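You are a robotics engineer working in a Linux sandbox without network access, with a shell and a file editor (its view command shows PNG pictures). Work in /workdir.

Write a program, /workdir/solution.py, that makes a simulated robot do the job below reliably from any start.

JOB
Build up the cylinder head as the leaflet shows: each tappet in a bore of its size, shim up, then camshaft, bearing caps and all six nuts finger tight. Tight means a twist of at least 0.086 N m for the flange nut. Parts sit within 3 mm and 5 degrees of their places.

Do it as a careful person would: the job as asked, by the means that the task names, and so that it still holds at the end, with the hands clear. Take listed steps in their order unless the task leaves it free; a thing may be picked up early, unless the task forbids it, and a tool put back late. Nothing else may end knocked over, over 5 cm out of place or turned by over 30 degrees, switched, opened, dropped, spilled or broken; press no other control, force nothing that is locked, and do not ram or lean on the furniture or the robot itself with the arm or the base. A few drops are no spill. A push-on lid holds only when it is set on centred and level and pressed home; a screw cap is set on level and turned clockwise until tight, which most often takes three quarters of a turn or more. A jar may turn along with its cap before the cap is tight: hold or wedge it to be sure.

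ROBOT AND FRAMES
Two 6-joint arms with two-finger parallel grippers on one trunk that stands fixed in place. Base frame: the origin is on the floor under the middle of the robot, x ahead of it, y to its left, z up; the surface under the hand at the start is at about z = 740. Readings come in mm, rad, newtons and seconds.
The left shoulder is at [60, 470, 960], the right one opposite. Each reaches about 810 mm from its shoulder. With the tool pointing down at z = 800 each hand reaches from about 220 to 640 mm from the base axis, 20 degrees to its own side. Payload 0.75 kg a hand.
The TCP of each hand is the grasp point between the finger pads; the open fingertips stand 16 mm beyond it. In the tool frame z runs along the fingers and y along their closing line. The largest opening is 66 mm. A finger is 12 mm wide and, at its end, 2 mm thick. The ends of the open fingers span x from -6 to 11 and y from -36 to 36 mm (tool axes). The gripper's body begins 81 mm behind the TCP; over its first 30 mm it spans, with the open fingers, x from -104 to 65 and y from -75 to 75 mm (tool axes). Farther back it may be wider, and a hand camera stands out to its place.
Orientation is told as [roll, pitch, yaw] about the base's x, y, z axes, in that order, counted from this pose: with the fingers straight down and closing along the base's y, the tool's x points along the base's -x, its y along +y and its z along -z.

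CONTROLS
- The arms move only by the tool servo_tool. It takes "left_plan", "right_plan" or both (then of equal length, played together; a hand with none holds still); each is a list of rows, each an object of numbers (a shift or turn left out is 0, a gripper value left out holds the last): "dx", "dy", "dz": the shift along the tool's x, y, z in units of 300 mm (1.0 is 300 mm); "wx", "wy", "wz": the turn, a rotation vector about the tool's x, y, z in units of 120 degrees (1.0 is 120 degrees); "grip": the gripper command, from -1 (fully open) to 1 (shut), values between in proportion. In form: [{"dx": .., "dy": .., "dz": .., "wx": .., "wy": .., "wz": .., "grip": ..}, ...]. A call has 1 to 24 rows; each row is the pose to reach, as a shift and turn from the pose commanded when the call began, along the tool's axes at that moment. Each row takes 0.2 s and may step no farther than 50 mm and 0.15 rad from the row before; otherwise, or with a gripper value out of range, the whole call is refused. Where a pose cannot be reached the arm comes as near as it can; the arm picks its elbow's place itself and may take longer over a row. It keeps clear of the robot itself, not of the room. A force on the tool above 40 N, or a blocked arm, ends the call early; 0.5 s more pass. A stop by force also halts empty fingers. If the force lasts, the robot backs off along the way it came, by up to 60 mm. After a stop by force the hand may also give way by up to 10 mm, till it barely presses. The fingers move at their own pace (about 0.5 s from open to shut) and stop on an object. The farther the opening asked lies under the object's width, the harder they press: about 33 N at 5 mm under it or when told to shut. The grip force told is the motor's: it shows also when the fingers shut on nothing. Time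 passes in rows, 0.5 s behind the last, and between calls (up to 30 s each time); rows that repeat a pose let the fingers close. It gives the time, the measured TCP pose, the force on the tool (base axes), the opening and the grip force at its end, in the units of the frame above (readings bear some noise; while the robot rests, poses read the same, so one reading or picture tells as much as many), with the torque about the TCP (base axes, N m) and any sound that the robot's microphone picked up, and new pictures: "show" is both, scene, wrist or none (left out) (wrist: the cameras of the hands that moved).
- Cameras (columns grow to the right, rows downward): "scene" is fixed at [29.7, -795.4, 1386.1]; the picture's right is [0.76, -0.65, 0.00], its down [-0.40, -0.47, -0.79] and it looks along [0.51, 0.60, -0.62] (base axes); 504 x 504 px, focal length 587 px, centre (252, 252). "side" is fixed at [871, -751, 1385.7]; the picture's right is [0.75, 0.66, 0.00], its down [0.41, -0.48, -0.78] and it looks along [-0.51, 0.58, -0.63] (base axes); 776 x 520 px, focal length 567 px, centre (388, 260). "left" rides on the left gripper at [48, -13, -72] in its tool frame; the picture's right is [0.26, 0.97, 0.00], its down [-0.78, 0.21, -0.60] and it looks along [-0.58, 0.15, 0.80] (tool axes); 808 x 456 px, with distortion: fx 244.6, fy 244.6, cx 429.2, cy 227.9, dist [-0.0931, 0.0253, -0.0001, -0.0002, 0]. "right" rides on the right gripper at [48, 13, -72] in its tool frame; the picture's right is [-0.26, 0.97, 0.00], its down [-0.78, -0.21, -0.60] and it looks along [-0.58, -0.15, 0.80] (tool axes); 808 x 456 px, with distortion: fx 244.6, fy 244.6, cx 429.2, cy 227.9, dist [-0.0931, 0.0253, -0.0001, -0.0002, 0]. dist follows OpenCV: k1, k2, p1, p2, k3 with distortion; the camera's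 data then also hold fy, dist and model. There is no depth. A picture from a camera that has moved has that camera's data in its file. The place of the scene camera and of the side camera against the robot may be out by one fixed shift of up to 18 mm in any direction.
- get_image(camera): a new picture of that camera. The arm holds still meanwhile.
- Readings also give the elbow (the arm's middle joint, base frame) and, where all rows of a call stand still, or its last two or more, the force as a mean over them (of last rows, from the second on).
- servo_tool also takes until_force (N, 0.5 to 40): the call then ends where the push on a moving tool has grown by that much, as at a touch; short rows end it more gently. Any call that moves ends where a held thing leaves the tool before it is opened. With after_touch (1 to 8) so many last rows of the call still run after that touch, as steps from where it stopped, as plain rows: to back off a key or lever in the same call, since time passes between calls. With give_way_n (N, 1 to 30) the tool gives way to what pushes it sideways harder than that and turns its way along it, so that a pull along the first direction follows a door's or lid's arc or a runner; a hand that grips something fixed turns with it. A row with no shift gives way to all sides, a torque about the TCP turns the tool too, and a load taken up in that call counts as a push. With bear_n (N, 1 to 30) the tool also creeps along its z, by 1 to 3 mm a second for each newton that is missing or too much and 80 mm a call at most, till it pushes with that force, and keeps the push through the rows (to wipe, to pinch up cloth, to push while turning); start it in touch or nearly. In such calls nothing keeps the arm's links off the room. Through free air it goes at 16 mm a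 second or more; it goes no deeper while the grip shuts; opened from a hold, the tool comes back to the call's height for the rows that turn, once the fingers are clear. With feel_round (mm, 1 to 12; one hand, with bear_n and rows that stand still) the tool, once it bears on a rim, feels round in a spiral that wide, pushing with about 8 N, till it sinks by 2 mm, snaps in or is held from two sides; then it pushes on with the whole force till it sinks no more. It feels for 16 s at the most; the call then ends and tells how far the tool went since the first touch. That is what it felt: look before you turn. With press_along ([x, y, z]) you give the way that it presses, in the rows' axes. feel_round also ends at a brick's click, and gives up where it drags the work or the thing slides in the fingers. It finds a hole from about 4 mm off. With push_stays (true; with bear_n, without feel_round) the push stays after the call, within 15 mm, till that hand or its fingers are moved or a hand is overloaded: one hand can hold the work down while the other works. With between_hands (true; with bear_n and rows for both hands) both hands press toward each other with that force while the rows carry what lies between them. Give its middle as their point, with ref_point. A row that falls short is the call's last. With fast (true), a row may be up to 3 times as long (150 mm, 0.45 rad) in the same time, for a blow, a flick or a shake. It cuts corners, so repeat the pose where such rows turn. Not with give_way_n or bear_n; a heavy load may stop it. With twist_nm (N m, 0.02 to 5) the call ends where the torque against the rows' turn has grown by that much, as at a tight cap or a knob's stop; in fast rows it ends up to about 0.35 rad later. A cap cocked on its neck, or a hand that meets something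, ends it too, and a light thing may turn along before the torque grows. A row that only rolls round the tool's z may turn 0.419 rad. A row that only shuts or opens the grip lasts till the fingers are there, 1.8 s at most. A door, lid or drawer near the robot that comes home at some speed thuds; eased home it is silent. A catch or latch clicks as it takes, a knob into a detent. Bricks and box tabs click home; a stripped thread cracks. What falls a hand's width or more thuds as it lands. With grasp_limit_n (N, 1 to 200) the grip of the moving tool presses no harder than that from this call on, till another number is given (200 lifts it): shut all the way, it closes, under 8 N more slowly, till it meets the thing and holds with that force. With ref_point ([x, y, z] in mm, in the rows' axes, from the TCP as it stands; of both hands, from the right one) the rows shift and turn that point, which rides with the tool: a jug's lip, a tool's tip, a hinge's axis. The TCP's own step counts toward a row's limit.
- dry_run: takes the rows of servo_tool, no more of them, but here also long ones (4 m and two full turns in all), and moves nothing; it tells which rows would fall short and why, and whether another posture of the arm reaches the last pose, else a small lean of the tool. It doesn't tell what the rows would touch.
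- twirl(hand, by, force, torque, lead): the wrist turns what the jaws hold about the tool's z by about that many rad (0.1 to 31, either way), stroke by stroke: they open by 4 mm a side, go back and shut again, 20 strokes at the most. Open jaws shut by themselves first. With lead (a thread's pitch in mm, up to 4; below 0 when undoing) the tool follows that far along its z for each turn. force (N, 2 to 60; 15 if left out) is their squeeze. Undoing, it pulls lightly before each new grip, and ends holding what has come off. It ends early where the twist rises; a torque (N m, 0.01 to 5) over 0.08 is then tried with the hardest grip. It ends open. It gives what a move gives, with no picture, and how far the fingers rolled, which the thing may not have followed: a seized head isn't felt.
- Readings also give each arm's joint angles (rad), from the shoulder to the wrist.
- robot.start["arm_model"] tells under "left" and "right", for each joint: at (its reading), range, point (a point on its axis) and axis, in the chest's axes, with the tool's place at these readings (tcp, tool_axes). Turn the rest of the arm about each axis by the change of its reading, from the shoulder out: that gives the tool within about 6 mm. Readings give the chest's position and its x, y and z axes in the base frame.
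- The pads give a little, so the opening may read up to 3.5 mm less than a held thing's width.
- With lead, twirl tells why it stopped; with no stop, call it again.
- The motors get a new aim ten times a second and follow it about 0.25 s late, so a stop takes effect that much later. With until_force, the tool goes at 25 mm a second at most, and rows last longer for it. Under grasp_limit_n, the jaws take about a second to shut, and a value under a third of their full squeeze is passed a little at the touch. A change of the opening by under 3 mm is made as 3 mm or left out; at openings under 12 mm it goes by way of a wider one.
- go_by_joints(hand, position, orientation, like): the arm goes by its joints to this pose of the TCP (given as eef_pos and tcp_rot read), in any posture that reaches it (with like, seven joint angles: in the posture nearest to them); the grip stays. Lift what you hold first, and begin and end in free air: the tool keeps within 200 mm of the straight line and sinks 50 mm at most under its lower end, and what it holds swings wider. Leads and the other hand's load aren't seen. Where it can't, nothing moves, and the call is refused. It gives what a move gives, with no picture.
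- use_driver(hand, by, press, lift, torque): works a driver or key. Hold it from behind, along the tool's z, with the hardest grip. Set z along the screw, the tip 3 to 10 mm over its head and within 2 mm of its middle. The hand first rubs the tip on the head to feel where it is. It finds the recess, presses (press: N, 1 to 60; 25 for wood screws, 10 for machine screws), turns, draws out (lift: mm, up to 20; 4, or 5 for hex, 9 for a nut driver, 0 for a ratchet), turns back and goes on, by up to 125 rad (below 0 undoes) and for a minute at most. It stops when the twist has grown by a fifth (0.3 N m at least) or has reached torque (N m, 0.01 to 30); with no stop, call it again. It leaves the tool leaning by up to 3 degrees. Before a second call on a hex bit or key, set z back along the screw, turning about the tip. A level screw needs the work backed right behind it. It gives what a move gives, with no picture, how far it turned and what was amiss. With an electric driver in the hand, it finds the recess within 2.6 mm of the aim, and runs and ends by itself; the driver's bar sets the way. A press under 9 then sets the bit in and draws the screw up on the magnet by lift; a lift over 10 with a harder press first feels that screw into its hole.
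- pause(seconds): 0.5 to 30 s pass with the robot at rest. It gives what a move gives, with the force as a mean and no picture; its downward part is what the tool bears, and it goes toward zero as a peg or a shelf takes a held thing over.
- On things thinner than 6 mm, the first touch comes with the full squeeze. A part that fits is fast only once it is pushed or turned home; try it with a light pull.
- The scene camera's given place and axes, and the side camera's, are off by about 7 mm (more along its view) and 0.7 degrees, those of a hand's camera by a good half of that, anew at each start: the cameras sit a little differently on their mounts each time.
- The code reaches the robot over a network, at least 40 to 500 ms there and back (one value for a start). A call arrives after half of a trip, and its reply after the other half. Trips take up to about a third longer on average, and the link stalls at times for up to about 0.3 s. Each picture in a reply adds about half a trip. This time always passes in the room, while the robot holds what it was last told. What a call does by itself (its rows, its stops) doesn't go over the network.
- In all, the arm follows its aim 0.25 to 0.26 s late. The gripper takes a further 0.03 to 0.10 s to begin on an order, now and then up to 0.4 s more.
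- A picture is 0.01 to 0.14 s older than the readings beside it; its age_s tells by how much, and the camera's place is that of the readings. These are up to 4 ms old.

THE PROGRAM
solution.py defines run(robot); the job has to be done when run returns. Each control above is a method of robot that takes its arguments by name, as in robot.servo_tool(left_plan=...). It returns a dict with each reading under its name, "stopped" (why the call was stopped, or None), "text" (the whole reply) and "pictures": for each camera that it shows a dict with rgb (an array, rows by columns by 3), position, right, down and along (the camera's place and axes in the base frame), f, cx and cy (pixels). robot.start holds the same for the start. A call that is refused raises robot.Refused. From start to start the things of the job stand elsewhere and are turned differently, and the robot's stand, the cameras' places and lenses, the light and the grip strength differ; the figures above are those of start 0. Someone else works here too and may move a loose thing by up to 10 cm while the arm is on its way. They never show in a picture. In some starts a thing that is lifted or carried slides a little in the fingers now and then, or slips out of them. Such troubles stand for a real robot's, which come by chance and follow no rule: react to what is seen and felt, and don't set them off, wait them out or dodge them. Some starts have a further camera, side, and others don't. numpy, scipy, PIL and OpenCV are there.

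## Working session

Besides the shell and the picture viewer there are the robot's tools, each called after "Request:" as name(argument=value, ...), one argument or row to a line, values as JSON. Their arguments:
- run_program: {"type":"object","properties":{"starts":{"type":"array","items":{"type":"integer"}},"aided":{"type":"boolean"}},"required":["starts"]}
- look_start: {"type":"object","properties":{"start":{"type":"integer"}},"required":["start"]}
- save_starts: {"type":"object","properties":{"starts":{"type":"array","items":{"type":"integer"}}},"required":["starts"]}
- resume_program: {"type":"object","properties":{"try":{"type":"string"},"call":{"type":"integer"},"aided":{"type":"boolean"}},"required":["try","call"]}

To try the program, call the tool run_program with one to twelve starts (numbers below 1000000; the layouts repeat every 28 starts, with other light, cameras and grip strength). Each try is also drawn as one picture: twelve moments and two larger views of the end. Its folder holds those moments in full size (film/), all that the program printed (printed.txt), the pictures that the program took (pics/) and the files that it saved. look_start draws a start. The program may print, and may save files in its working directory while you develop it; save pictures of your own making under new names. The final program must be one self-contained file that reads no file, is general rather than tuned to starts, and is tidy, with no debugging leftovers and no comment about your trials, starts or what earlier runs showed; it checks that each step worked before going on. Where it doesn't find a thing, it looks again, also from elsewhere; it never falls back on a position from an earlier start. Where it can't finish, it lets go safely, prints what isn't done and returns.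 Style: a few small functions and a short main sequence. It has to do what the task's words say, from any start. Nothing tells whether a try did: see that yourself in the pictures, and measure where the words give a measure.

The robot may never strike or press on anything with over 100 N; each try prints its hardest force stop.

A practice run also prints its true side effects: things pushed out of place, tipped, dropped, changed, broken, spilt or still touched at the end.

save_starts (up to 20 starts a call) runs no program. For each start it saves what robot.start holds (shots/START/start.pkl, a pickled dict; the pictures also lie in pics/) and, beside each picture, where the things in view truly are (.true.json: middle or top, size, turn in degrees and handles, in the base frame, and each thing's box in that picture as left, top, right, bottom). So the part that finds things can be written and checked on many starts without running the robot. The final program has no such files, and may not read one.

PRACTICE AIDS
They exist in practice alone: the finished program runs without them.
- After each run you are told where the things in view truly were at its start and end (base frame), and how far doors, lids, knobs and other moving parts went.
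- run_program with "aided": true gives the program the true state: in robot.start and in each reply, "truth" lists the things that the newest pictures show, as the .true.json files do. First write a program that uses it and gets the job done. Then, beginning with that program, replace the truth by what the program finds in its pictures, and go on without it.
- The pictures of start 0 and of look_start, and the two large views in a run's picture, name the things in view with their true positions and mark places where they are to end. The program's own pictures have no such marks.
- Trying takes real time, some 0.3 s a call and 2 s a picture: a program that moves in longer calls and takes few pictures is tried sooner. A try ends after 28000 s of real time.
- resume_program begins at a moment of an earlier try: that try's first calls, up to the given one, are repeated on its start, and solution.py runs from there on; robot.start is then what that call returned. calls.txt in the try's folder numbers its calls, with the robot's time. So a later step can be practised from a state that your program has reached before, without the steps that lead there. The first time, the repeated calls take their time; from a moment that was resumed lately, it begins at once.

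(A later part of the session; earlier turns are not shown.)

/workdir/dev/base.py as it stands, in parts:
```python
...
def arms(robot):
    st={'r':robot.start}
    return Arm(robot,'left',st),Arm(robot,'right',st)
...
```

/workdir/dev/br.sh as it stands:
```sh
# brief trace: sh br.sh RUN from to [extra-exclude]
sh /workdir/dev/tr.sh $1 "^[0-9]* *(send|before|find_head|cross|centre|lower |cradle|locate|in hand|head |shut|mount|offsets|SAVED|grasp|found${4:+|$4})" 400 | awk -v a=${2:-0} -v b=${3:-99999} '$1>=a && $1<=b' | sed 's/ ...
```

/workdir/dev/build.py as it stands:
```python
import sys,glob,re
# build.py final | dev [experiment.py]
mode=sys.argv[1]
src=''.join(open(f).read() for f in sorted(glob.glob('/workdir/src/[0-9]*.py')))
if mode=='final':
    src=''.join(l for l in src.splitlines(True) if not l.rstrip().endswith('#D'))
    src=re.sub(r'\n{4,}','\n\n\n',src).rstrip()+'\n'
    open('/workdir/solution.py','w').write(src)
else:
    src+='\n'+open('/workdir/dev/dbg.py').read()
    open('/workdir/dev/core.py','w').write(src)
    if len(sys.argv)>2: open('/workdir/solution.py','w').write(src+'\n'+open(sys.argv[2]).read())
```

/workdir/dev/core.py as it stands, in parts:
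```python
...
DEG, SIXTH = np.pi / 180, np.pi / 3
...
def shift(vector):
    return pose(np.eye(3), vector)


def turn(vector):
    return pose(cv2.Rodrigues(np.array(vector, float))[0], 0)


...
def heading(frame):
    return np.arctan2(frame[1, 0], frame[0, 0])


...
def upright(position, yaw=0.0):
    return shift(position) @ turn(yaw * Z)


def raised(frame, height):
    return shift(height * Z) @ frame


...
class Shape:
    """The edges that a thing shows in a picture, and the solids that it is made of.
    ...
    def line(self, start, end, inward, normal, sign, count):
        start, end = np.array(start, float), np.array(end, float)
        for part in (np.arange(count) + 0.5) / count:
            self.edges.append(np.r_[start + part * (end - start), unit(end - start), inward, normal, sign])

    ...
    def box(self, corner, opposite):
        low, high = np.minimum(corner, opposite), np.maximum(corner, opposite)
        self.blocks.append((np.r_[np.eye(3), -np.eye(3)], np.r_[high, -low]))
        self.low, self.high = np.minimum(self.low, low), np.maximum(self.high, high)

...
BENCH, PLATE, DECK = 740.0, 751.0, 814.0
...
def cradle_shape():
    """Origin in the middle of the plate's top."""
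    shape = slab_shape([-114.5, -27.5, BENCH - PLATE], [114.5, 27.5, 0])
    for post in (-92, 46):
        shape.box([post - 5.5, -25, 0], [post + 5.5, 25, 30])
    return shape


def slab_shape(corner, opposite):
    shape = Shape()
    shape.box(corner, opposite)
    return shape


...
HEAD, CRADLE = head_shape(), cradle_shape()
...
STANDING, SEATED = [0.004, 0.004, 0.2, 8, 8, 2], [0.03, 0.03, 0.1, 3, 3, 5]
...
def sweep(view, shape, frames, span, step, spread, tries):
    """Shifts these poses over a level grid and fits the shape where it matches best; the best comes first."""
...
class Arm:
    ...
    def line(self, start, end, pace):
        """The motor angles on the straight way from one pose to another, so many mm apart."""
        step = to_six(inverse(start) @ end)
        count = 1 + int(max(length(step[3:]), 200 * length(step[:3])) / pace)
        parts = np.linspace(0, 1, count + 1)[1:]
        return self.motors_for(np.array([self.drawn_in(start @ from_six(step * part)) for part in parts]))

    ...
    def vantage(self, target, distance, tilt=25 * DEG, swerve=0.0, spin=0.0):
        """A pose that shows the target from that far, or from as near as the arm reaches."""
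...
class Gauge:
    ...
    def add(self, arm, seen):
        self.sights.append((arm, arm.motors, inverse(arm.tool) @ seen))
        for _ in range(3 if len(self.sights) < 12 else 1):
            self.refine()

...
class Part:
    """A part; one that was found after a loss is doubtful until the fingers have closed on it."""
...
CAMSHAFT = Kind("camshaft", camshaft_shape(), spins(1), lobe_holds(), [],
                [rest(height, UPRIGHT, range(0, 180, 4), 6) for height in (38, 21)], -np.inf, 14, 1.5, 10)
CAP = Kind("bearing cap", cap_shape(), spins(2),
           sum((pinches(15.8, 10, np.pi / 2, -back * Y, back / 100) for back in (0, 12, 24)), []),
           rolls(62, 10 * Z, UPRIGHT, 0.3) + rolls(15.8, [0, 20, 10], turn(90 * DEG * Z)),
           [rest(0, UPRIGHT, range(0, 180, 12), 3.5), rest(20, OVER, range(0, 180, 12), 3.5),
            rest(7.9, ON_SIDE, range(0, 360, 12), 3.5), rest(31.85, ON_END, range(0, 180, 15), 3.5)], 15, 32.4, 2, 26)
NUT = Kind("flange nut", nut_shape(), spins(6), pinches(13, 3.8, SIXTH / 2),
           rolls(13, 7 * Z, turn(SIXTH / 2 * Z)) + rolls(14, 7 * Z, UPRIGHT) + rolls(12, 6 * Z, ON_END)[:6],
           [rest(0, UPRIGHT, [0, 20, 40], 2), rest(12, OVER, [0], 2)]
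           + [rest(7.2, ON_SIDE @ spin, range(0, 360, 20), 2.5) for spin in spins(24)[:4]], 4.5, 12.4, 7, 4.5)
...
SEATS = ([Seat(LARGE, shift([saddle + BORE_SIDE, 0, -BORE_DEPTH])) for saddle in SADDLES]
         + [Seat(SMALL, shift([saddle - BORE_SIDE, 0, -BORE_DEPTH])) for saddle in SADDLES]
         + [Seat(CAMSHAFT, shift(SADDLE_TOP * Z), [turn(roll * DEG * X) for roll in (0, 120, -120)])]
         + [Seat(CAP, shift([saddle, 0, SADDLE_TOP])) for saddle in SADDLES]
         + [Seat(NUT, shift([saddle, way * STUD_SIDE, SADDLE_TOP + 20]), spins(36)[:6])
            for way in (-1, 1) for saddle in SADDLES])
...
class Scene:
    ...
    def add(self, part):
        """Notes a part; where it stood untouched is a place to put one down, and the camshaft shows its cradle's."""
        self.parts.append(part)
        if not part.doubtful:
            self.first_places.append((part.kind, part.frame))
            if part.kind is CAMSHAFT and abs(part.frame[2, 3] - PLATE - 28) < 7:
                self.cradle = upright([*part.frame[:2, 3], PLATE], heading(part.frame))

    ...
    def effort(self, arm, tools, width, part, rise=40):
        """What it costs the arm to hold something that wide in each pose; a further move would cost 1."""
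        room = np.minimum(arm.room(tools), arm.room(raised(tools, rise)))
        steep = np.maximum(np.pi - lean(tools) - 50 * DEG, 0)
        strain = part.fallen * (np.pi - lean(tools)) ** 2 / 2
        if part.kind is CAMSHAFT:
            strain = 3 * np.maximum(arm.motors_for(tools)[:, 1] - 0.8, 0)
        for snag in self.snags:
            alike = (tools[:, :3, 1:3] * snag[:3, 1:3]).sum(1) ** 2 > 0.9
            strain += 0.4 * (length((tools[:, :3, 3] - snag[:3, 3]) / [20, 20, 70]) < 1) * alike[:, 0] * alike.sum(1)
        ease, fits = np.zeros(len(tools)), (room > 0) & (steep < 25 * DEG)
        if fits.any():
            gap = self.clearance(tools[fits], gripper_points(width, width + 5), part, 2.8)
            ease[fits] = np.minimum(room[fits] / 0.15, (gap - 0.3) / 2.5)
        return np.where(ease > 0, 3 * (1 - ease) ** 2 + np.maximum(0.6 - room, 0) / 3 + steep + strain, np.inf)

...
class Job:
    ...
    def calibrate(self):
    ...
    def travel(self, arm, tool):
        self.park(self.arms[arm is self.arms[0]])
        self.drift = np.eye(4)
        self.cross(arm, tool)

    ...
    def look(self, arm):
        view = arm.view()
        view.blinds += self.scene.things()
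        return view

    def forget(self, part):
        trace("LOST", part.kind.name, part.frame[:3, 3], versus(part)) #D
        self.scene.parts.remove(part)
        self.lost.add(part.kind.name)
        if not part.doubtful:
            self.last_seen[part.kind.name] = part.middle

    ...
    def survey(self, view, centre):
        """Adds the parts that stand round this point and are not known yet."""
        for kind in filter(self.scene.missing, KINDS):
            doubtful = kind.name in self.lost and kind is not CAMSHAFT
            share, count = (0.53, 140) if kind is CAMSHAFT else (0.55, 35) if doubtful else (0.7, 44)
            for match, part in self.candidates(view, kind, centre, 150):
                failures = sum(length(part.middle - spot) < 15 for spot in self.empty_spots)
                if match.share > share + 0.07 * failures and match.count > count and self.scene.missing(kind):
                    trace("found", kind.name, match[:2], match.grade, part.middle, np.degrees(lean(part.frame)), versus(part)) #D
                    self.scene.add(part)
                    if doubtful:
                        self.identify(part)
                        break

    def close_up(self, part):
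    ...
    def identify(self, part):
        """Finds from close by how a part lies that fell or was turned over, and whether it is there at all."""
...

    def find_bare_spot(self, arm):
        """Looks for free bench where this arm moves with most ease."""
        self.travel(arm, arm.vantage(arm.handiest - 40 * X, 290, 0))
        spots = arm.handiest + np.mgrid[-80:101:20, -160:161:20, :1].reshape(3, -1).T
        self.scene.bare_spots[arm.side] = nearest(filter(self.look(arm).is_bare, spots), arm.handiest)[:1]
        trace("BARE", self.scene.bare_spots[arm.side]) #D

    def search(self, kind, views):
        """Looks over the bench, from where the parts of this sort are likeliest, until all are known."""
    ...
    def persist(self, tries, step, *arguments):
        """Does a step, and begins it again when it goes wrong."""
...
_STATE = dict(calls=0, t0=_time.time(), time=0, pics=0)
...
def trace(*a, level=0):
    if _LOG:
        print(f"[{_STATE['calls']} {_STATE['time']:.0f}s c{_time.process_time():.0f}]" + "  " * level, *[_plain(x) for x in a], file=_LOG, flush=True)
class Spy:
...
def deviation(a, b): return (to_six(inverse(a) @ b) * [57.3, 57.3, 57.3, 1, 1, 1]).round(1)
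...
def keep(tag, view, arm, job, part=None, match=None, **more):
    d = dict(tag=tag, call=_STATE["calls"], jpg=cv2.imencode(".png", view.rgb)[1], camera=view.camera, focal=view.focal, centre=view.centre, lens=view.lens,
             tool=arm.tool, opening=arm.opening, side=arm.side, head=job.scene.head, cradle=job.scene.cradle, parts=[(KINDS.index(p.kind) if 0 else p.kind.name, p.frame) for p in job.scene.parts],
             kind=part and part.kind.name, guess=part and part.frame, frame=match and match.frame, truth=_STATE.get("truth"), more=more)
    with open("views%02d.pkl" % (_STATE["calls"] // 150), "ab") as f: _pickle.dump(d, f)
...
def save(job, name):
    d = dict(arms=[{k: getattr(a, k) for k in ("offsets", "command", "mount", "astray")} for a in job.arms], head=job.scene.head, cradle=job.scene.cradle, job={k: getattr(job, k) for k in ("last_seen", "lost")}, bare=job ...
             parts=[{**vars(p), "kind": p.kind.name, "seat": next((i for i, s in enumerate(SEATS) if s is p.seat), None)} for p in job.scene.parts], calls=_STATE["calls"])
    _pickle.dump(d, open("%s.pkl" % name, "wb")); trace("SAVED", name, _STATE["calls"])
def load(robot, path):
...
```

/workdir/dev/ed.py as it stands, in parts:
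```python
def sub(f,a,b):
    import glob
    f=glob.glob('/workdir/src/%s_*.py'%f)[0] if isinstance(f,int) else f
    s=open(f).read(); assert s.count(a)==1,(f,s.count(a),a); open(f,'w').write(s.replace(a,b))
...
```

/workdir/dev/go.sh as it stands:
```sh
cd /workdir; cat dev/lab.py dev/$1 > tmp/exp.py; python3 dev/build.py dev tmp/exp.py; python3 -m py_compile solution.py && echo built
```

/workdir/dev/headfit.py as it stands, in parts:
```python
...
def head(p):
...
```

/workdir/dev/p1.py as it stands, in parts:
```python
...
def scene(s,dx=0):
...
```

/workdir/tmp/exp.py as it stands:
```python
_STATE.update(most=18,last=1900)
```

View /workdir/tmp/z.png

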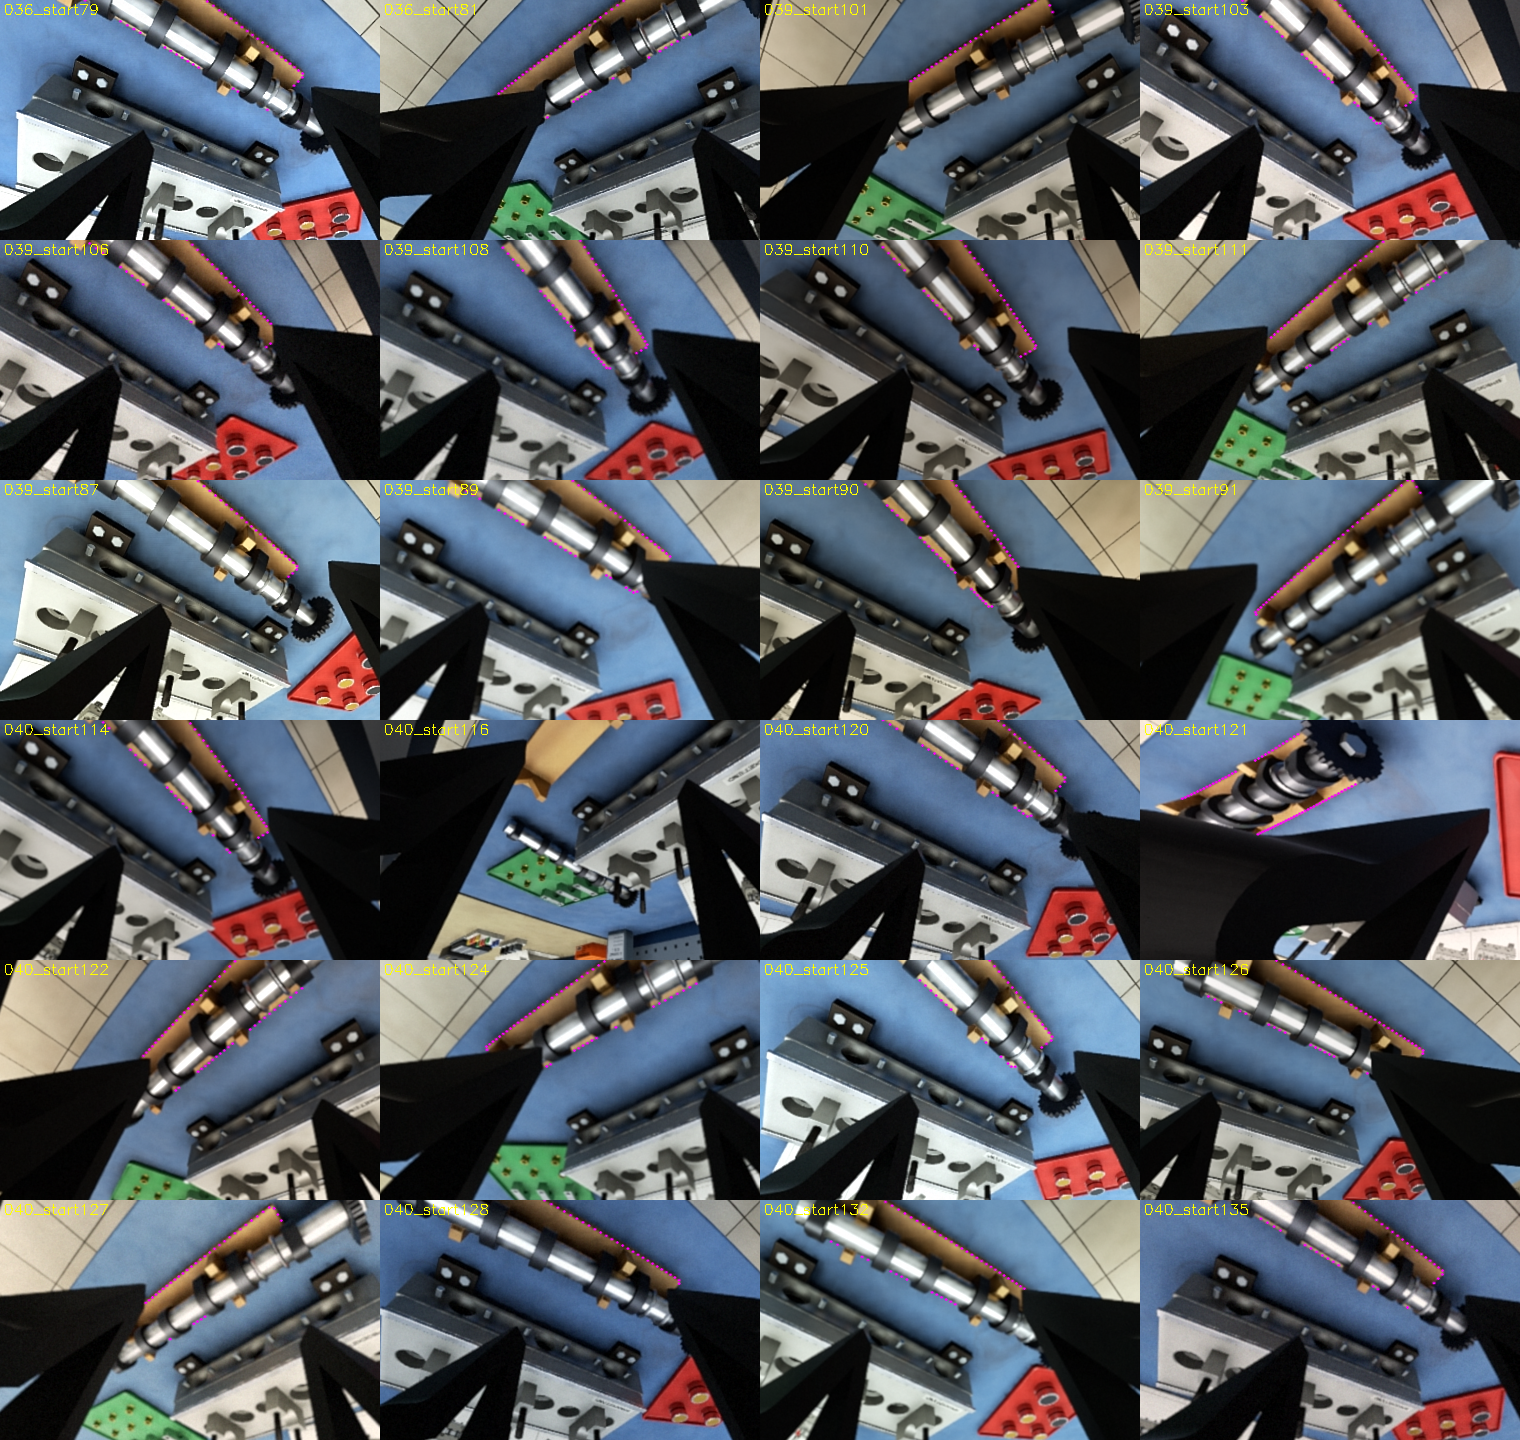

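```bash
cd /workdir && cat dev/ed.py && cat > tmp/e.py <<'EOF'
from ed import *
sub(2,'''    shape = slab_shape([-114.5, -27.5, BENCH - PLATE], [114.5, 27.5, 0])
    for post in (-92, 46):
        shape.box([post - 5.5, -25, 0], [post + 5.5, 25, 30])
''','''    shape, end, side = Shape(warmth), 114.5, 27.5
    shape.box([-end, -side, BENCH - PLATE], [end, side, 0])
    for way, post in ((-1, -92), (1, 46)):
        shape.line([-end, way * side, 0], [end, way * side, 0], -way * Y, Z, 1, 36)
        shape.line([way * end, -side, 0], [way * end, side, 0], -way * X, Z, 1, 18)
        shape.box([post - 5.5, -25, 0], [post + 5.5, 25, 30])
''')
sub(7,'''                    if doubtful:
                        self.identify(part)
                        break
''','''                    if part.doubtful:
                        self.identify(part) if doubtful else self.find_cradle()
                        break
''')
sub(7,'''    def find_bare_spot(self, arm):
''','''    def find_cradle(self):
        """Looks where the cradle stands now, as the camshaft may have knocked it aside."""
        before, self.scene.cradle = self.scene.cradle, None
        if before is not None:
            arm = self.arms[int(before[1, 3] < 0)]
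            self.travel(arm, arm.vantage(before[:3, 3], 340, 10 * DEG))
            frames = [before @ turn(yaw * DEG * Z) for yaw in range(-60, 61, 4)]
            view = self.look(arm)
            match = sweep(view, CRADLE, frames, 150, 6, STANDING, 8)[0]
            trace("CRADLE", match[:2], deviation(before, match.frame)) #D
            keep("cradle", view, arm, self, match=match, before=before) #D
            if match.share > 0.6 and match.count > 30:
                self.scene.cradle = upright([*match.frame[:2, 3], PLATE], heading(match.frame))

    def find_bare_spot(self, arm):
''')
sub(6,'''        if part.kind is CAMSHAFT:
            return [frame for kind, frame in self.first_places if kind is CAMSHAFT]
''','''        if part.kind is CAMSHAFT:
            return [frame if self.cradle is None else raised(self.cradle, 28)
                    for kind, frame in self.first_places if kind is CAMSHAFT]
''')
EOF
dev/py ../tmp/e.py
cat > tmp/a.py <<'EOF'
from k1 import *
D=pickle.load(open('/workdir/tmp/cradles.pkl','rb'))
print([deviation(d['cradle'],d['cam'])[[0,1,5]].tolist() for d in D if d['cradle'] is not None])
rng=np.random.default_rng(0)
for d in D:
    if d['cradle'] is None: continue
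    v=view(d);b=shift([*rng.uniform(-90,90,2),0])@d['cradle']@turn(rng.uniform(-.5,.5)*Z)
    m=sweep(v,CRADLE,[b@turn(y*DEG*Z) for y in range(-60,61,4)],150,6,STANDING,8)
    print(d['name'],m[0].count,round(m[0].share,2),deviation(d['cradle'],m[0].frame)[2:])
EOF
python3 dev/build.py dev; dev/py ../tmp/a.py
```

```text
def sub(f,a,b):
    import glob
    f=glob.glob('/workdir/src/%s_*.py'%f)[0] if isinstance(f,int) else f
    s=open(f).read(); assert s.count(a)==1,(f,s.count(a),a); open(f,'w').write(s.replace(a,b))
def cut(f,start,end,b):
    import glob
    f=glob.glob('/workdir/src/%s_*.py'%f)[0] if isinstance(f,int) else f
    s=open(f).read(); assert s.count(start)==1,(f,s.count(start),start); i=s.index(start); j=s.index(end,i+1) if end else len(s); open(f,'w').write(s[:i]+b+s[j:])
[[-1.4, 0.3, 27.3], [3.9, -0.3, 29.1], [4.1, 0.1, 28.6], [1.6, 0.9, 27.8], [1.4, -0.3, 28.8], [-0.5, 0.3, 27.2], [-1.2, -0.2, 27.6], [-1.0, 0.2, 27.7], [0.9, -0.2, 28.8], [3.9, 0.1, 28.7], [0.9, 0.9, 28.3], [11.0, -0.2, 29.1], [4.9, -0.0, 28.8], [0.5, 1.1, 27.6], [6.2, 0.2, 28.9], [0.3, 0.9, 29.3], [0.7, -0.2, 29.8], [-1.5, 0.1, 27.6], [-0.3, -0.2, 29.5], [-2.2, 0.3, 26.9], [-1.4, 0.0, 30.3], [5.5, 0.2, 26.7], [7.5, -0.0, 27.2], [-0.8, 0.1, 26.9], [-1.2, 0.1, 28.3], [2.2, -0.1, 28.3], [-0.6, -0.1, 27.8], [-0.9, 0.1, 27.0], [0.5, -0.1, 26.7], [2.4, 0.8, 25.8], [1.0, 0.7, 27.8], [0.2, 0.0, 28.6], [-1.6, -0.2, 28.7], [2.5, -0.4, 27.2], [5.3, -0.1, 28.3], [6.5, -0.0, 27.2], [-0.5, 0.2, 29.3]]
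035_start62 53 0.96 [-0.1  0.   0.6  1.7]
035_start63 44 0.96 [-0.3 -0.1  0.6  0.4]
035_start67 52 1.0 [ 0.2 -0.1  0.4  0.3]
035_start68 54 1.0 [0.2 0.2 1.2 2.2]
035_start77 25 1.0 [-0.2 -0.3  0.6  0. ]
035_start80 64 0.98 [ 0.  -0.5  0.3 -0.5]
036_start56 51 0.98 [-0.3  0.1  1.4  2.9]
036_start58 42 0.82 [  0.  -21.4   0.7   1.3]
036_start65 53 0.93 [-0.  28.2 -0.2  1.8]
036_start67 52 1.0 [ 0.1 -0.1  0.4  0.4]
036_start68 56 1.0 [0.1 0.3 1.2 2.7]
036_start70 47 0.9 [0.1 0.3 1.1 3.4]
036_start72 45 0.94 [0.1 0.1 0.3 0.5]
036_start74 54 1.0 [0.2 1.4 0.4 1.9]
036_start79 46 0.85 [ 0.3 -1.6  0.8  2.4]
036_start81 53 1.0 [0.1 0.2 1.1 2.5]
039_start101 28 0.93 [-0.1  0.1 -0.1  0. ]
039_start103 57 0.98 [ 0.   0.2  0.4 -0.5]
039_start106 50 0.98 [-0.2  0.7  0.9  2.8]
039_start108 63 0.98 [-0.1 -3.   0.7  2. ]
039_start110 54 0.98 [0.2 0.3 0.2 1.6]
039_start111 45 0.96 [0.1 0.  1.6 2.4]
039_start87 36 0.95 [ 0.1 -0.6  0.6 -0.1]
039_start89 54 0.95 [-0.   0.9  1.2  2. ]
039_start90 57 0.98 [-0.1  0.2  0.5  2.1]
039_start91 46 1.0 [-0.2  0.3  1.5  0.3]
040_start114 56 0.98 [-0.1 -2.8  0.9  2.2]
040_start120 50 0.98 [ 0.  -2.1  1.1  1.6]
040_start121 55 0.96 [-0.  30.1 -0.3  1. ]
040_start122 47 1.0 [0.2 0.9 1.3 1.6]
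040_start124 57 0.98 [0.2 0.5 1.1 2.5]
040_start125 47 1.0 [ 0.1 -2.   1.3  3.1]
040_start126 54 0.92 [ 0.2 -0.1  0.9  1.9]
040_start127 33 1.0 [-0.2  0.5  1.5  0. ]
040_start128 42 0.88 [-0.5  0.1  2.   0.3]
040_start132 36 0.95 [-0.2 -0.3  1.7  0.1]
040_start135 50 0.94 [ 0.2 -1.8  1.1  3.6]
```

```bash
cd /workdir && cat > tmp/e.py <<'EOF'
from ed import *
sub(7,'''                    if part.doubtful:
                        self.identify(part) if doubtful else self.find_cradle()
                        break
''','''                    if doubtful:
                        self.identify(part)
                        break
                    if kind.name in self.lost:
                        self.find_cradle()
''')
EOF
dev/py ../tmp/e.py
cat > dev/y10.py <<'EOF'
_STATE.update(most=8,last=500)
def run(robot):
    pics={}
    for s in ('left','right'):
        r=robot.get_image(camera=s);pics[s]=r['pictures'][s]
    robot.start['pictures']=pics
    robot=Spy(robot);job=Job(robot);job.calibrate()
    for seat in SEATS[:6]:
        p=Part(seat.kind,job.scene.head@seat.frame);p.seat=seat;job.scene.parts.append(p)
    job.scene.add(Part(CAMSHAFT,upright([458,-137,779],90*DEG)))
    for kind in (CAP,NUT): job.search(kind,4)
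    for arm in job.arms: job.find_bare_spot(arm)
    job.forget(job.scene.parts[6])
    save(job,'seat5')
    for i in range(6,10): job.persist(8,job.fill,SEATS[i]);save(job,'seat%d'%i)
    trace('END')
EOF
sh dev/go.sh y10.py
```

```text
built
```

Request:
resume_program(
  try="041_start151",
  call=676,
  aided=true,
)

```text
start 151: the program crashed; ended at 1483 s after 106 calls; force stops 0; side effects: ch cam is still touched; picture: runs/042_start151/film.png
truly, at the start (base frame, mm): large tappet middle [531.0, 259.0, 757.0], turned -71.0 degrees; small tappet middle [554.0, 193.0, 757.0], turned -71.0 degrees; large tappet middle [496.0, 173.0, 757.0], turned -71.0 degrees; small tappet middle [590.0, 279.0, 757.0], turned -71.0 degrees; large tappet middle [473.0, 239.0, 757.0], turned -71.0 degrees; small tappet middle [613.0, 213.0, 757.0], turned -71.0 degrees; camshaft middle [458.0, -117.0, 780.0], turned -91.0 degrees; bearing cap middle [628.0, -371.0, 754.0], turned -98.0 degrees; bearing cap middle [620.0, -429.0, 754.0], turned -98.0 degrees; bearing cap middle [612.0, -486.0, 754.0], turned -98.0 degrees; flange nut middle [550.0, -361.0, 750.0], turned -98.0 degrees; flange nut middle [504.0, -355.0, 750.0], turned -98.0 degrees; flange nut middle [542.0, -418.0, 750.0], turned -98.0 degrees; flange nut middle [496.0, -412.0, 750.0], turned -98.0 degrees; flange nut middle [534.0, -476.0, 750.0], turned -98.0 degrees; flange nut middle [488.0, -469.0, 750.0], turned -98.0 degrees
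truly, at the end (base frame, mm): large tappet middle [600.0, 8.0, 811.0], turned -160.0 degrees; small tappet middle [600.0, -228.0, 811.0], turned 19.0 degrees; large tappet middle [600.0, -176.0, 811.0], turned 176.0 degrees; small tappet middle [600.0, -136.0, 811.0], turned -87.0 degrees; large tappet middle [600.0, -84.0, 811.0], turned -9.0 degrees; small tappet middle [600.0, -44.0, 811.0], turned -129.0 degrees; camshaft middle [558.0, -102.0, 855.0], turned -90.0 degrees; bearing cap middle [628.0, -371.0, 754.0], turned -98.0 degrees; bearing cap middle [620.0, -429.0, 754.0], turned -98.0 degrees; bearing cap middle [612.0, -486.0, 754.0], turned -98.0 degrees; flange nut middle [550.0, -361.0, 750.0], turned -98.0 degrees; flange nut middle [504.0, -355.0, 750.0], turned -98.0 degrees; flange nut middle [542.0, -418.0, 750.0], turned -98.0 degrees; flange nut middle [496.0, -412.0, 750.0], turned -98.0 degrees; flange nut middle [534.0, -476.0, 750.0], turned -98.0 degrees; flange nut middle [488.0, -469.0, 750.0], turned -98.0 degrees
Traceback (most recent call last):
  File "solution.py", line 1901, in run
    for i in range(6,10): job.persist(8,job.fill,SEATS[i]);save(job,'seat%d'%i)
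                          ~~~~~~~~~~~^^^^^^^^^^^^^^^^^^^^^
  File "solution.py", line 1764, in persist
    return step(*arguments)
  File "solution.py", line 1728, in fill
    self.transfer(part, seat, arm)
    ~~~~~~~~~~~~~^^^^^^^^^^^^^^^^^
  File "solution.py", line 1688, in transfer
    self.put(arm, stop)
    ~~~~~~~~^^^^^^^^^^^
  File "solution.py", line 1631, in put
    self.travel(arm, raised(stop.frame @ arm.grasp, stop.guided + 25))
    ~~~~~~~~~~~^^^^^^^^^^^^^^^^^^^^^^^^^^^^^^^^^^^^^^^^^^^^^^^^^^^^^^^
  File "solution.py", line 1372, in travel
    self.cross(arm, tool)
    ~~~~~~~~~~^^^^^^^^^^^
  File "solution.py", line 1384, in cross
    arm.swing(end)
    ~~~~~~~~~^^^^^
  File "solution.py", line 777, in swing
    self.follow(self.arc(self.tool, tool))
    ~~~~~~~~~~~^^^^^^^^^^^^^^^^^^^^^^^^^^^
  File "solution.py", line 761, in follow
    self.send(commands, openings)
    ~~~~~~~~~^^^^^^^^^^^^^^^^^^^^
  File "solution.py", line 749, in send
    raise Trouble(self.reply["stopped"])
<run_path>.Trouble: stopped in row 17 (right hand): the arm was blocked; the commanded pose is now the measured one
```

```bash
cd /workdir && sed -n '/SAVED seat5/,$p' runs/042_start151/trace.txt | cut -c1-230 | head -150
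```

```text
[46 1168s c5] SAVED seat5 46
[46 1168s c5]   cross right 780 [427.2 -165.5 918.7]
[47 1172s c5]     send right 9 at [425 -165.4 921.3] e [-0 3 -14 3 -15 -1] q [707 346 1578 -1 1000 -59] w 65.7 F [-5.1, -4.0, -0.3] 
[48 1172s c28] found camshaft (269, 0.8) 43.24 [410.7 -93.2 761.9] 122.78 TRUE [415.0, -91.0, 763.0] yaw -86.0 tilt 124 off [-4.3 -2.2 -1.1]
[48 1172s c28]   cross right 780 [396.5 -209.3 990.7]
[49 1196s c28]     send right 4 at [395.9 -209.3 990.5] e [-4 -38 1 0 1 -2] q [671 121 1663 -0 1137 -71] w 65.7 F [6.0, 5.2, -0.5] 
[50 1196s c28] CRADLE (93, 0.99) [-0 0.1 3.4 3.5 93.3 0.6]
[50 1196s c35] PLAN camshaft [412 -113.3 761] left inf tilt 145 
[50 1196s c35] LOST camshaft [412 -113.3 761] TRUE [415.0, -91.0, 763.0] yaw -86.0 tilt 124 off [-4.3 -2.2 -1.1]
[50 1196s c35] TROUBLE no way to bring the camshaft to its place
[51 1196s c35]   cross right 780 [427.2 -165.5 918.7]
[52 1206s c35]     send right 4 at [426.5 -165.6 919.6] e [2 -2 -12 -1 -11 2] q [704 351 1576 -0 997 -62] w 65.7 F [-4.6, -5.0, 0.5] 
[53 1206s c55] found camshaft (268, 0.78) 42.64 [411.2 -92.3 763] 122.88 TRUE [415.0, -91.0, 763.0] yaw -86.0 tilt 124 off [-3.8 -1.3  0. ]
[53 1206s c55]   cross right 780 [313.7 -213.6 990.7]
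[54 1229s c55]     send right 7 at [312.8 -214.4 989.8] e [1 -32 -2 4 2 -5] q [802 -86 1920 -2 1089 -76] w 65.7 F [4.8, 4.3, -0.2] 
[55 1229s c56] CRADLE (80, 0.98) [-0 0 -0.1 -0.2 0.4 1.2]
[55 1229s c63] PLAN camshaft [412.5 -112.4 762.2] left inf tilt 145 
[55 1229s c63] LOST camshaft [412.5 -112.4 762.2] TRUE [415.0, -91.0, 763.0] yaw -86.0 tilt 124 off [-3.8 -1.3  0. ]
[55 1229s c63] TROUBLE no way to bring the camshaft to its place
[56 1229s c63]   cross right 780 [427.2 -165.5 918.7]
[57 1240s c63]     send right 7 at [427.6 -168.5 919.2] e [4 5 -26 -2 3 7] q [697 344 1589 2 982 -68] w 65.7 F [-5.4, -4.6, -0.6] 
[58 1240s c86] found camshaft (268, 0.78) 43.06 [410.5 -92.7 762.1] 123.3 TRUE [415.0, -91.0, 763.0] yaw -86.0 tilt 124 off [-4.5 -1.7 -0.9]
[58 1240s c86]   cross right 780 [313.4 -213.8 990.7]
[59 1265s c86]     send right 7 at [313.8 -214.7 988.7] e [6 -34 -3 -1 7 3] q [797 -85 1923 2 1083 -85] w 65.7 F [4.5, 5.0, -0.4] 
[60 1265s c86] CRADLE (80, 0.98) [-0 0 0 0.4 -0.2 1.2]
[60 1265s c93] PLAN camshaft [411.9 -112.8 761.3] left inf tilt 145 
[60 1265s c93] LOST camshaft [411.9 -112.8 761.3] TRUE [415.0, -91.0, 763.0] yaw -86.0 tilt 124 off [-4.5 -1.7 -0.9]
[60 1265s c93] TROUBLE no way to bring the camshaft to its place
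[61 1265s c93]   cross right 780 [427.2 -165.5 918.7]
[62 1276s c93]     send right 7 at [426.7 -164.8 917.6] e [-6 -4 -16 2 -1 -1] q [706 353 1580 -4 986 -60] w 65.7 F [-5.4, -4.6, -0.6] 
[63 1276s c116] found camshaft (271, 0.79) 43.21 [410.6 -92.4 762.2] 123.16 TRUE [415.0, -91.0, 763.0] yaw -86.0 tilt 124 off [-4.4 -1.4 -0.8]
[63 1276s c116]   cross right 780 [313.5 -213.4 990.7]
[64 1301s c116]     send right 7 at [312.5 -213 992.4] e [-0 -33 10 1 -10 -10] q [803 -85 1909 2 1101 -72] w 65.7 F [5.0, 4.4, 0.8] 
[65 1301s c116] CRADLE (82, 0.98) [-0 0 -0.1 -0.2 0 1.3]
[65 1301s c124] PLAN camshaft [412 -112.5 761.4] left inf tilt 145 
[65 1301s c124] LOST camshaft [412 -112.5 761.4] TRUE [415.0, -91.0, 763.0] yaw -86.0 tilt 124 off [-4.4 -1.4 -0.8]
[65 1301s c124] TROUBLE no way to bring the camshaft to its place
[66 1301s c124]   cross right 780 [427.2 -165.5 918.7]
[67 1312s c124]     send right 7 at [426.2 -165.3 922.4] e [-5 1 -8 0 -19 -1] q [705 348 1571 -2 1005 -60] w 65.7 F [-5.8, -4.1, 0.1] 
[68 1312s c143] found camshaft (270, 0.78) 42.5 [410.6 -92.1 762.3] 123.31 TRUE [415.0, -91.0, 763.0] yaw -86.0 tilt 124 off [-4.4 -1.1 -0.7]
[68 1312s c143]   cross right 780 [313.5 -213.5 990.7]
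[69 1334s c143]     send right 7 at [313.1 -216 989.4] e [7 -28 -7 1 6 2] q [796 -90 1926 2 1085 -84] w 65.7 F [4.9, 4.3, -0.4] 
[70 1334s c143] CRADLE (81, 0.99) [-0 0 -0 -0.8 -0.2 1.3]
[70 1334s c151] PLAN camshaft [412 -112.3 761.5] left inf tilt 145 
[70 1334s c151] LOST camshaft [412 -112.3 761.5] TRUE [415.0, -91.0, 763.0] yaw -86.0 tilt 124 off [-4.4 -1.1 -0.7]
[70 1334s c151] TROUBLE no way to bring the camshaft to its place
[71 1334s c151]   cross right 780 [427.2 -165.5 918.7]
[72 1344s c151]     send right 7 at [425.9 -166.8 919.8] e [-2 4 -22 -3 -4 6] q [703 345 1585 1 989 -66] w 65.7 F [-5.5, -3.3, -0.4] 
[73 1344s c174] found camshaft (276, 0.8) 44.87 [410.8 -92.3 762.4] 122.54 TRUE [415.0, -91.0, 763.0] yaw -86.0 tilt 124 off [-4.2 -1.3 -0.6]
[73 1344s c174]   cross right 780 [313.6 -214.3 990.7]
[74 1370s c174]     send right 7 at [315.1 -213.9 992.4] e [5 -38 14 -0 -8 -1] q [796 -82 1907 2 1099 -81] w 65.7 F [5.2, 4.3, -0.5] 
[75 1370s c174] CRADLE (80, 0.96) [-0 0 0.2 1.2 -0.6 1.5]
[75 1370s c182] PLAN camshaft [412.2 -112.4 761.6] left inf tilt 145 
[75 1370s c182] LOST camshaft [412.2 -112.4 761.6] TRUE [415.0, -91.0, 763.0] yaw -86.0 tilt 124 off [-4.2 -1.3 -0.6]
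[75 1370s c182] TROUBLE no way to bring the camshaft to its place
[76 1370s c182]   cross right 780 [427.2 -165.5 918.7]
[77 1381s c182]     send right 7 at [426.1 -165.9 920.4] e [-3 0 -14 -1 -13 1] q [704 348 1577 -0 998 -62] w 65.7 F [-5.6, -4.0, -0.4] 
[78 1381s c205] found camshaft (262, 0.77) 45.27 [410.7 -92.5 762.6] 123.42 TRUE [415.0, -91.0, 763.0] yaw -86.0 tilt 124 off [-4.3 -1.5 -0.4]
[78 1381s c205]   cross right 780 [314.2 -213 990.7]
[79 1407s c205]     send right 7 at [316.1 -212.9 988.8] e [7 -41 5 -2 4 -1] q [795 -75 1911 4 1087 -81] w 65.7 F [4.9, 3.8, -0.4] 
[80 1407s c206] CRADLE (80, 0.96) [-0 -0 0 -0.8 1.2 1.6]
[80 1407s c213] PLAN camshaft [412.1 -112.6 761.7] left inf tilt 145 
[80 1407s c213] LOST camshaft [412.1 -112.6 761.7] TRUE [415.0, -91.0, 763.0] yaw -86.0 tilt 124 off [-4.3 -1.5 -0.4]
[80 1407s c213] TROUBLE no way to bring the camshaft to its place
[81 1407s c213]   cross right 780 [427.2 -165.5 918.7]
[82 1418s c213]     send right 7 at [427.5 -165.5 920.9] e [-2 -2 -8 -2 -14 1] q [703 351 1571 -0 999 -61] w 65.7 F [-5.4, -4.4, 0.2] 
[83 1418s c234] found camshaft (270, 0.78) 44.37 [410.9 -92.4 762.8] 124.11 TRUE [415.0, -91.0, 763.0] yaw -86.0 tilt 124 off [-4.1 -1.4 -0.2]
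[83 1418s c234]   cross right 780 [313.1 -213.9 990.7]
[84 1441s c234]     send right 7 at [313.7 -214.4 989.6] e [5 -36 3 0 2 -1] q [798 -84 1919 2 1089 -81] w 65.7 F [4.5, 3.9, -0.7] 
[85 1441s c235] CRADLE (81, 0.99) [-0 0 -0 -0 -0.5 1.3]
[85 1441s c242] PLAN camshaft [412.3 -112.5 761.9] right 19.91 tilt 180 
[86 1450s c242]     send right 1 at [312.9 -214.9 989.5] e [4 -33 -1 0 2 -1] q [799 -87 1922 2 1088 -80] w 65.7 F [5.0, 4.3, -0.1] 
[86 1450s c242]   cross right 840 [437.5 -87.6 810.4]
[87 1455s c242]     send right 19 at [434.8 -89.9 841.7] e [-2 -17 6 3 -9 1] q [699 1138 464 297 1835 2197] w 65.7 F [-10.5, -7.2, 0.3] 
[88 1457s c242]     send right 4 at [436 -88.5 810.3] e [1 -14 1 -3 -7 -4] q [700 1184 477 292 1778 2179] w 65.7 F [-0.1, -0.3, 0.9] 
[90 1458s c243] locate (181, 0.77) [-0.8 0 -0 0.6 1.8 -0.1]
[91 1461s c243]     send right 1 at [440.7 -85.8 822.6] e [1 -11 -4 3 1 1] q [699 1180 437 292 1795 2184] w 44.6 F [-10.5, -8.1, 0.8] 
[92 1463s c243]     send right 9 at [423.7 -87.1 777.7] e [3 -59 11 -2 -3 -4] q [717 1128 695 282 1602 2146] w 44.6 F [12.3, 10.5, -3.8] 
[93 1463s c244] locate (148, 0.69) [-0 0 -0 -0.4 -0.9 0.7]
[93 1463s c244]   centre [5.8 2.1 8.6]
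[94 1466s c244]     send right 2 at [418.3 -87.9 776.1] e [1 -33 11 -1 4 4] q [723 1129 703 281 1613 2147] w 44.8 F [5.3, 5.0, -2.0] 
[94 1466s c244]   centre [0.2 1 7]
[95 1467s c244]     send right 2 at [417.5 -89 772.6] e [-4 -13 9 1 -5 -3] q [723 1134 706 279 1610 2149] w 44.6 F [-3.1, -3.9, 2.1] 
[95 1467s c244]   centre [-0.6 -0.1 3.6]
[95 1467s c244]   lower [-0.6 -0.1 3.6] strain 0.0
[96 1468s c244]     send right 2 at [416.9 -89.6 768] e [-4 -11 4 4 -6 -4] q [723 1140 711 279 1602 2147] w 44.6 F [-2.8, -2.5, 2.2] 
[96 1468s c244]   lower [-1.2 -0.7 -1] strain 0.0
[96 1468s c244]   centre [-1.2 -0.7 -0]
[97 1468s c245] locate (135, 0.63) [-0 0.1 -0 -0.1 0.1 0.4]
[97 1468s c245] grasp error [-1.2 1 -0.1 0.6 0.5 -1] TRUE [415.0, -91.0, 763.0] yaw -86.0 tilt 124 off [-4.4 -1.3 -1.5]
[98 1471s c245]     send right 3 at [417.1 -89.1 767.6] e [-4 -15 12 2 -10 -3] q [723 1144 703 281 1606 2146] w 40.3 F [-11.0, -9.8, 2.4] 
[98 1471s c245] shut 40.3 39.7
[99 1472s c245]     send right 1 at [418.4 -87.4 772] e [-1 -56 -8 13 4 -1] q [724 1144 687 280 1617 2151] w 40.3 F [-6.2, -6.4, -9.2] 
[100 1474s c245]     send right 6 at [422.9 -82.1 807] e [-0 -44 -47 13 30 8] q [724 1131 593 289 1712 2181] w 40.3 F [-4.6, -3.2, -10.4] 
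[101 1474s c245] in hand (158, 0.73) [0.4 -0.9 0.1 -0.1 -0.2 1.5] w 40.3 lean 124.47 TRUE [421.0, -84.0, 802.0] yaw -86.0 tilt 124 off [-4.7 -0.7 -1.3]
[101 1474s c245] STOP seat [596.6 -115 842.8] lean 180.0 5 hand 25.93 30.0
[101 1474s c245]   cross right 960 [595.6 -91.7 889]
[102 1478s c245]     send right 14 at [407 -94.6 919.1] e [1 -138 43 8 26 -12] q [723 1110 286 355 2116 2344] w 40.3 F [2.3, 2.8, -18.6] 
[103 1483s c245] !! stopped stopped in row 17 (right hand): the arm was blocked; the commanded pose is now the measured one
[103 1483s c245]     send right 17 at [560.3 -101.1 863.1] e [-8 -147 -44 -72 -60 -26] q [742 1132 369 -302 1477 2264] w 40.5 F [0.3, -0.2, -7.4] stopped in row 17 (right hand): the arm was blocked; the commanded pose is now the m
[103 1483s c245] TROUBLE stopped in row 17 (right hand): the arm was blocked; the commanded pose is now the measured one
```

```bash
cd /workdir/runs && for d in 03[3-9]_* 040_*; do [ -f $d/trace.txt ] || continue; a=$(grep -c "PLAN camshaft" $d/trace.txt); b=$(grep -c "LOST camshaft" $d/trace.txt); c=$(grep -E "!! stopped" $d/trace.txt | sed 's/.*hand): //; s/;.*//' | cut -c1-28 | sort | uniq -c | tr '\n' ' ' | tr -s ' '); echo "$d plans $a lost $b | $c"; done; cd ..; for d in runs/041_*; do echo $d $(wc -l < $d/calls.txt) $(tail -1 $d/calls.txt); done
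```

```text
033_start30 plans 0 lost 0 | 
033_start37 plans 0 lost 0 | 
033_start45 plans 0 lost 0 | 
034_start29 plans 0 lost 0 | 
034_start30 plans 0 lost 0 | 
034_start35 plans 0 lost 0 | 
034_start39 plans 0 lost 0 | 
034_start45 plans 0 lost 0 | 
034_start49 plans 0 lost 0 | 
035_start57 plans 11 lost 2 |  3 the force on the tool passed 2 the held thing left the tool 
035_start60 plans 2 lost 0 | 
035_start62 plans 1 lost 0 | 
035_start63 plans 2 lost 0 | 
035_start67 plans 0 lost 0 |  1 the force on the tool passed 
035_start68 plans 0 lost 0 | 
035_start77 plans 2 lost 0 |  1 the force on the tool passed 
035_start80 plans 2 lost 0 | 
036_start56 plans 2 lost 0 | 
036_start57 plans 7 lost 0 |  1 the force on the tool passed 1 the held thing left the tool 
036_start58 plans 15 lost 15 |  1 the held thing left the tool 
036_start60 plans 2 lost 0 | 
036_start65 plans 0 lost 0 |  1 the held thing left the tool 
036_start67 plans 8 lost 1 |  1 the held thing left the tool 
036_start68 plans 3 lost 0 |  1 the arm was blocked (hand on 
036_start70 plans 9 lost 1 |  3 the held thing left the tool 
036_start72 plans 1 lost 0 | 
036_start74 plans 3 lost 0 | 
036_start79 plans 4 lost 0 | 
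036_start81 plans 1 lost 0 |  1 the held thing left the tool 
037_start58 plans 0 lost 0 | 
038_start58 plans 0 lost 0 | 
039_start101 plans 2 lost 1 |  3 the held thing left the tool 
039_start103 plans 1 lost 0 | 
039_start105 plans 1 lost 0 | 
039_start106 plans 2 lost 0 |  1 the held thing left the tool 
039_start108 plans 1 lost 0 | 
039_start110 plans 2 lost 0 | 
039_start111 plans 1 lost 0 |  1 the held thing left the tool 
039_start85 plans 1 lost 0 | 
039_start87 plans 1 lost 0 | 
039_start89 plans 2 lost 0 | 
039_start90 plans 1 lost 0 |  1 the held thing left the tool 
039_start91 plans 1 lost 0 |  1 the held thing left the tool 
040_start114 plans 1 lost 0 | 
040_start116 plans 3 lost 0 |  1 the held thing left the tool 
040_start120 plans 2 lost 0 |  3 the held thing left the tool 
040_start121 plans 2 lost 0 | 
040_start122 plans 1 lost 0 | 
040_start124 plans 1 lost 0 | 
040_start125 plans 1 lost 0 | 
040_start126 plans 1 lost 0 | 
040_start127 plans 1 lost 0 | 
040_start128 plans 1 lost 0 | 
040_start132 plans 2 lost 0 |  1 the held thing left the tool 
040_start135 plans 1 lost 0 | 
runs/041_start140 1227 1227 2461.2 s servo_tool
runs/041_start141 1144 1144 2385.5 s servo_tool
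runs/041_start143 1108 1108 2332.4 s servo_tool
runs/041_start145 1111 1111 2669.0 s servo_tool
runs/041_start146 1471 1471 3231.6 s servo_tool
runs/041_start151 724 724 1665.2 s servo_tool
runs/041_start157 1210 1210 2944.3 s servo_tool
runs/041_start158 1157 1157 2311.1 s servo_tool
runs/041_start161 1360 1360 2551.6 s servo_tool
runs/041_start164 1185 1185 2401.5 s servo_tool
runs/041_start165 1244 1244 2472.0 s servo_tool
runs/041_start167 1287 1287 2430.7 s servo_tool
```

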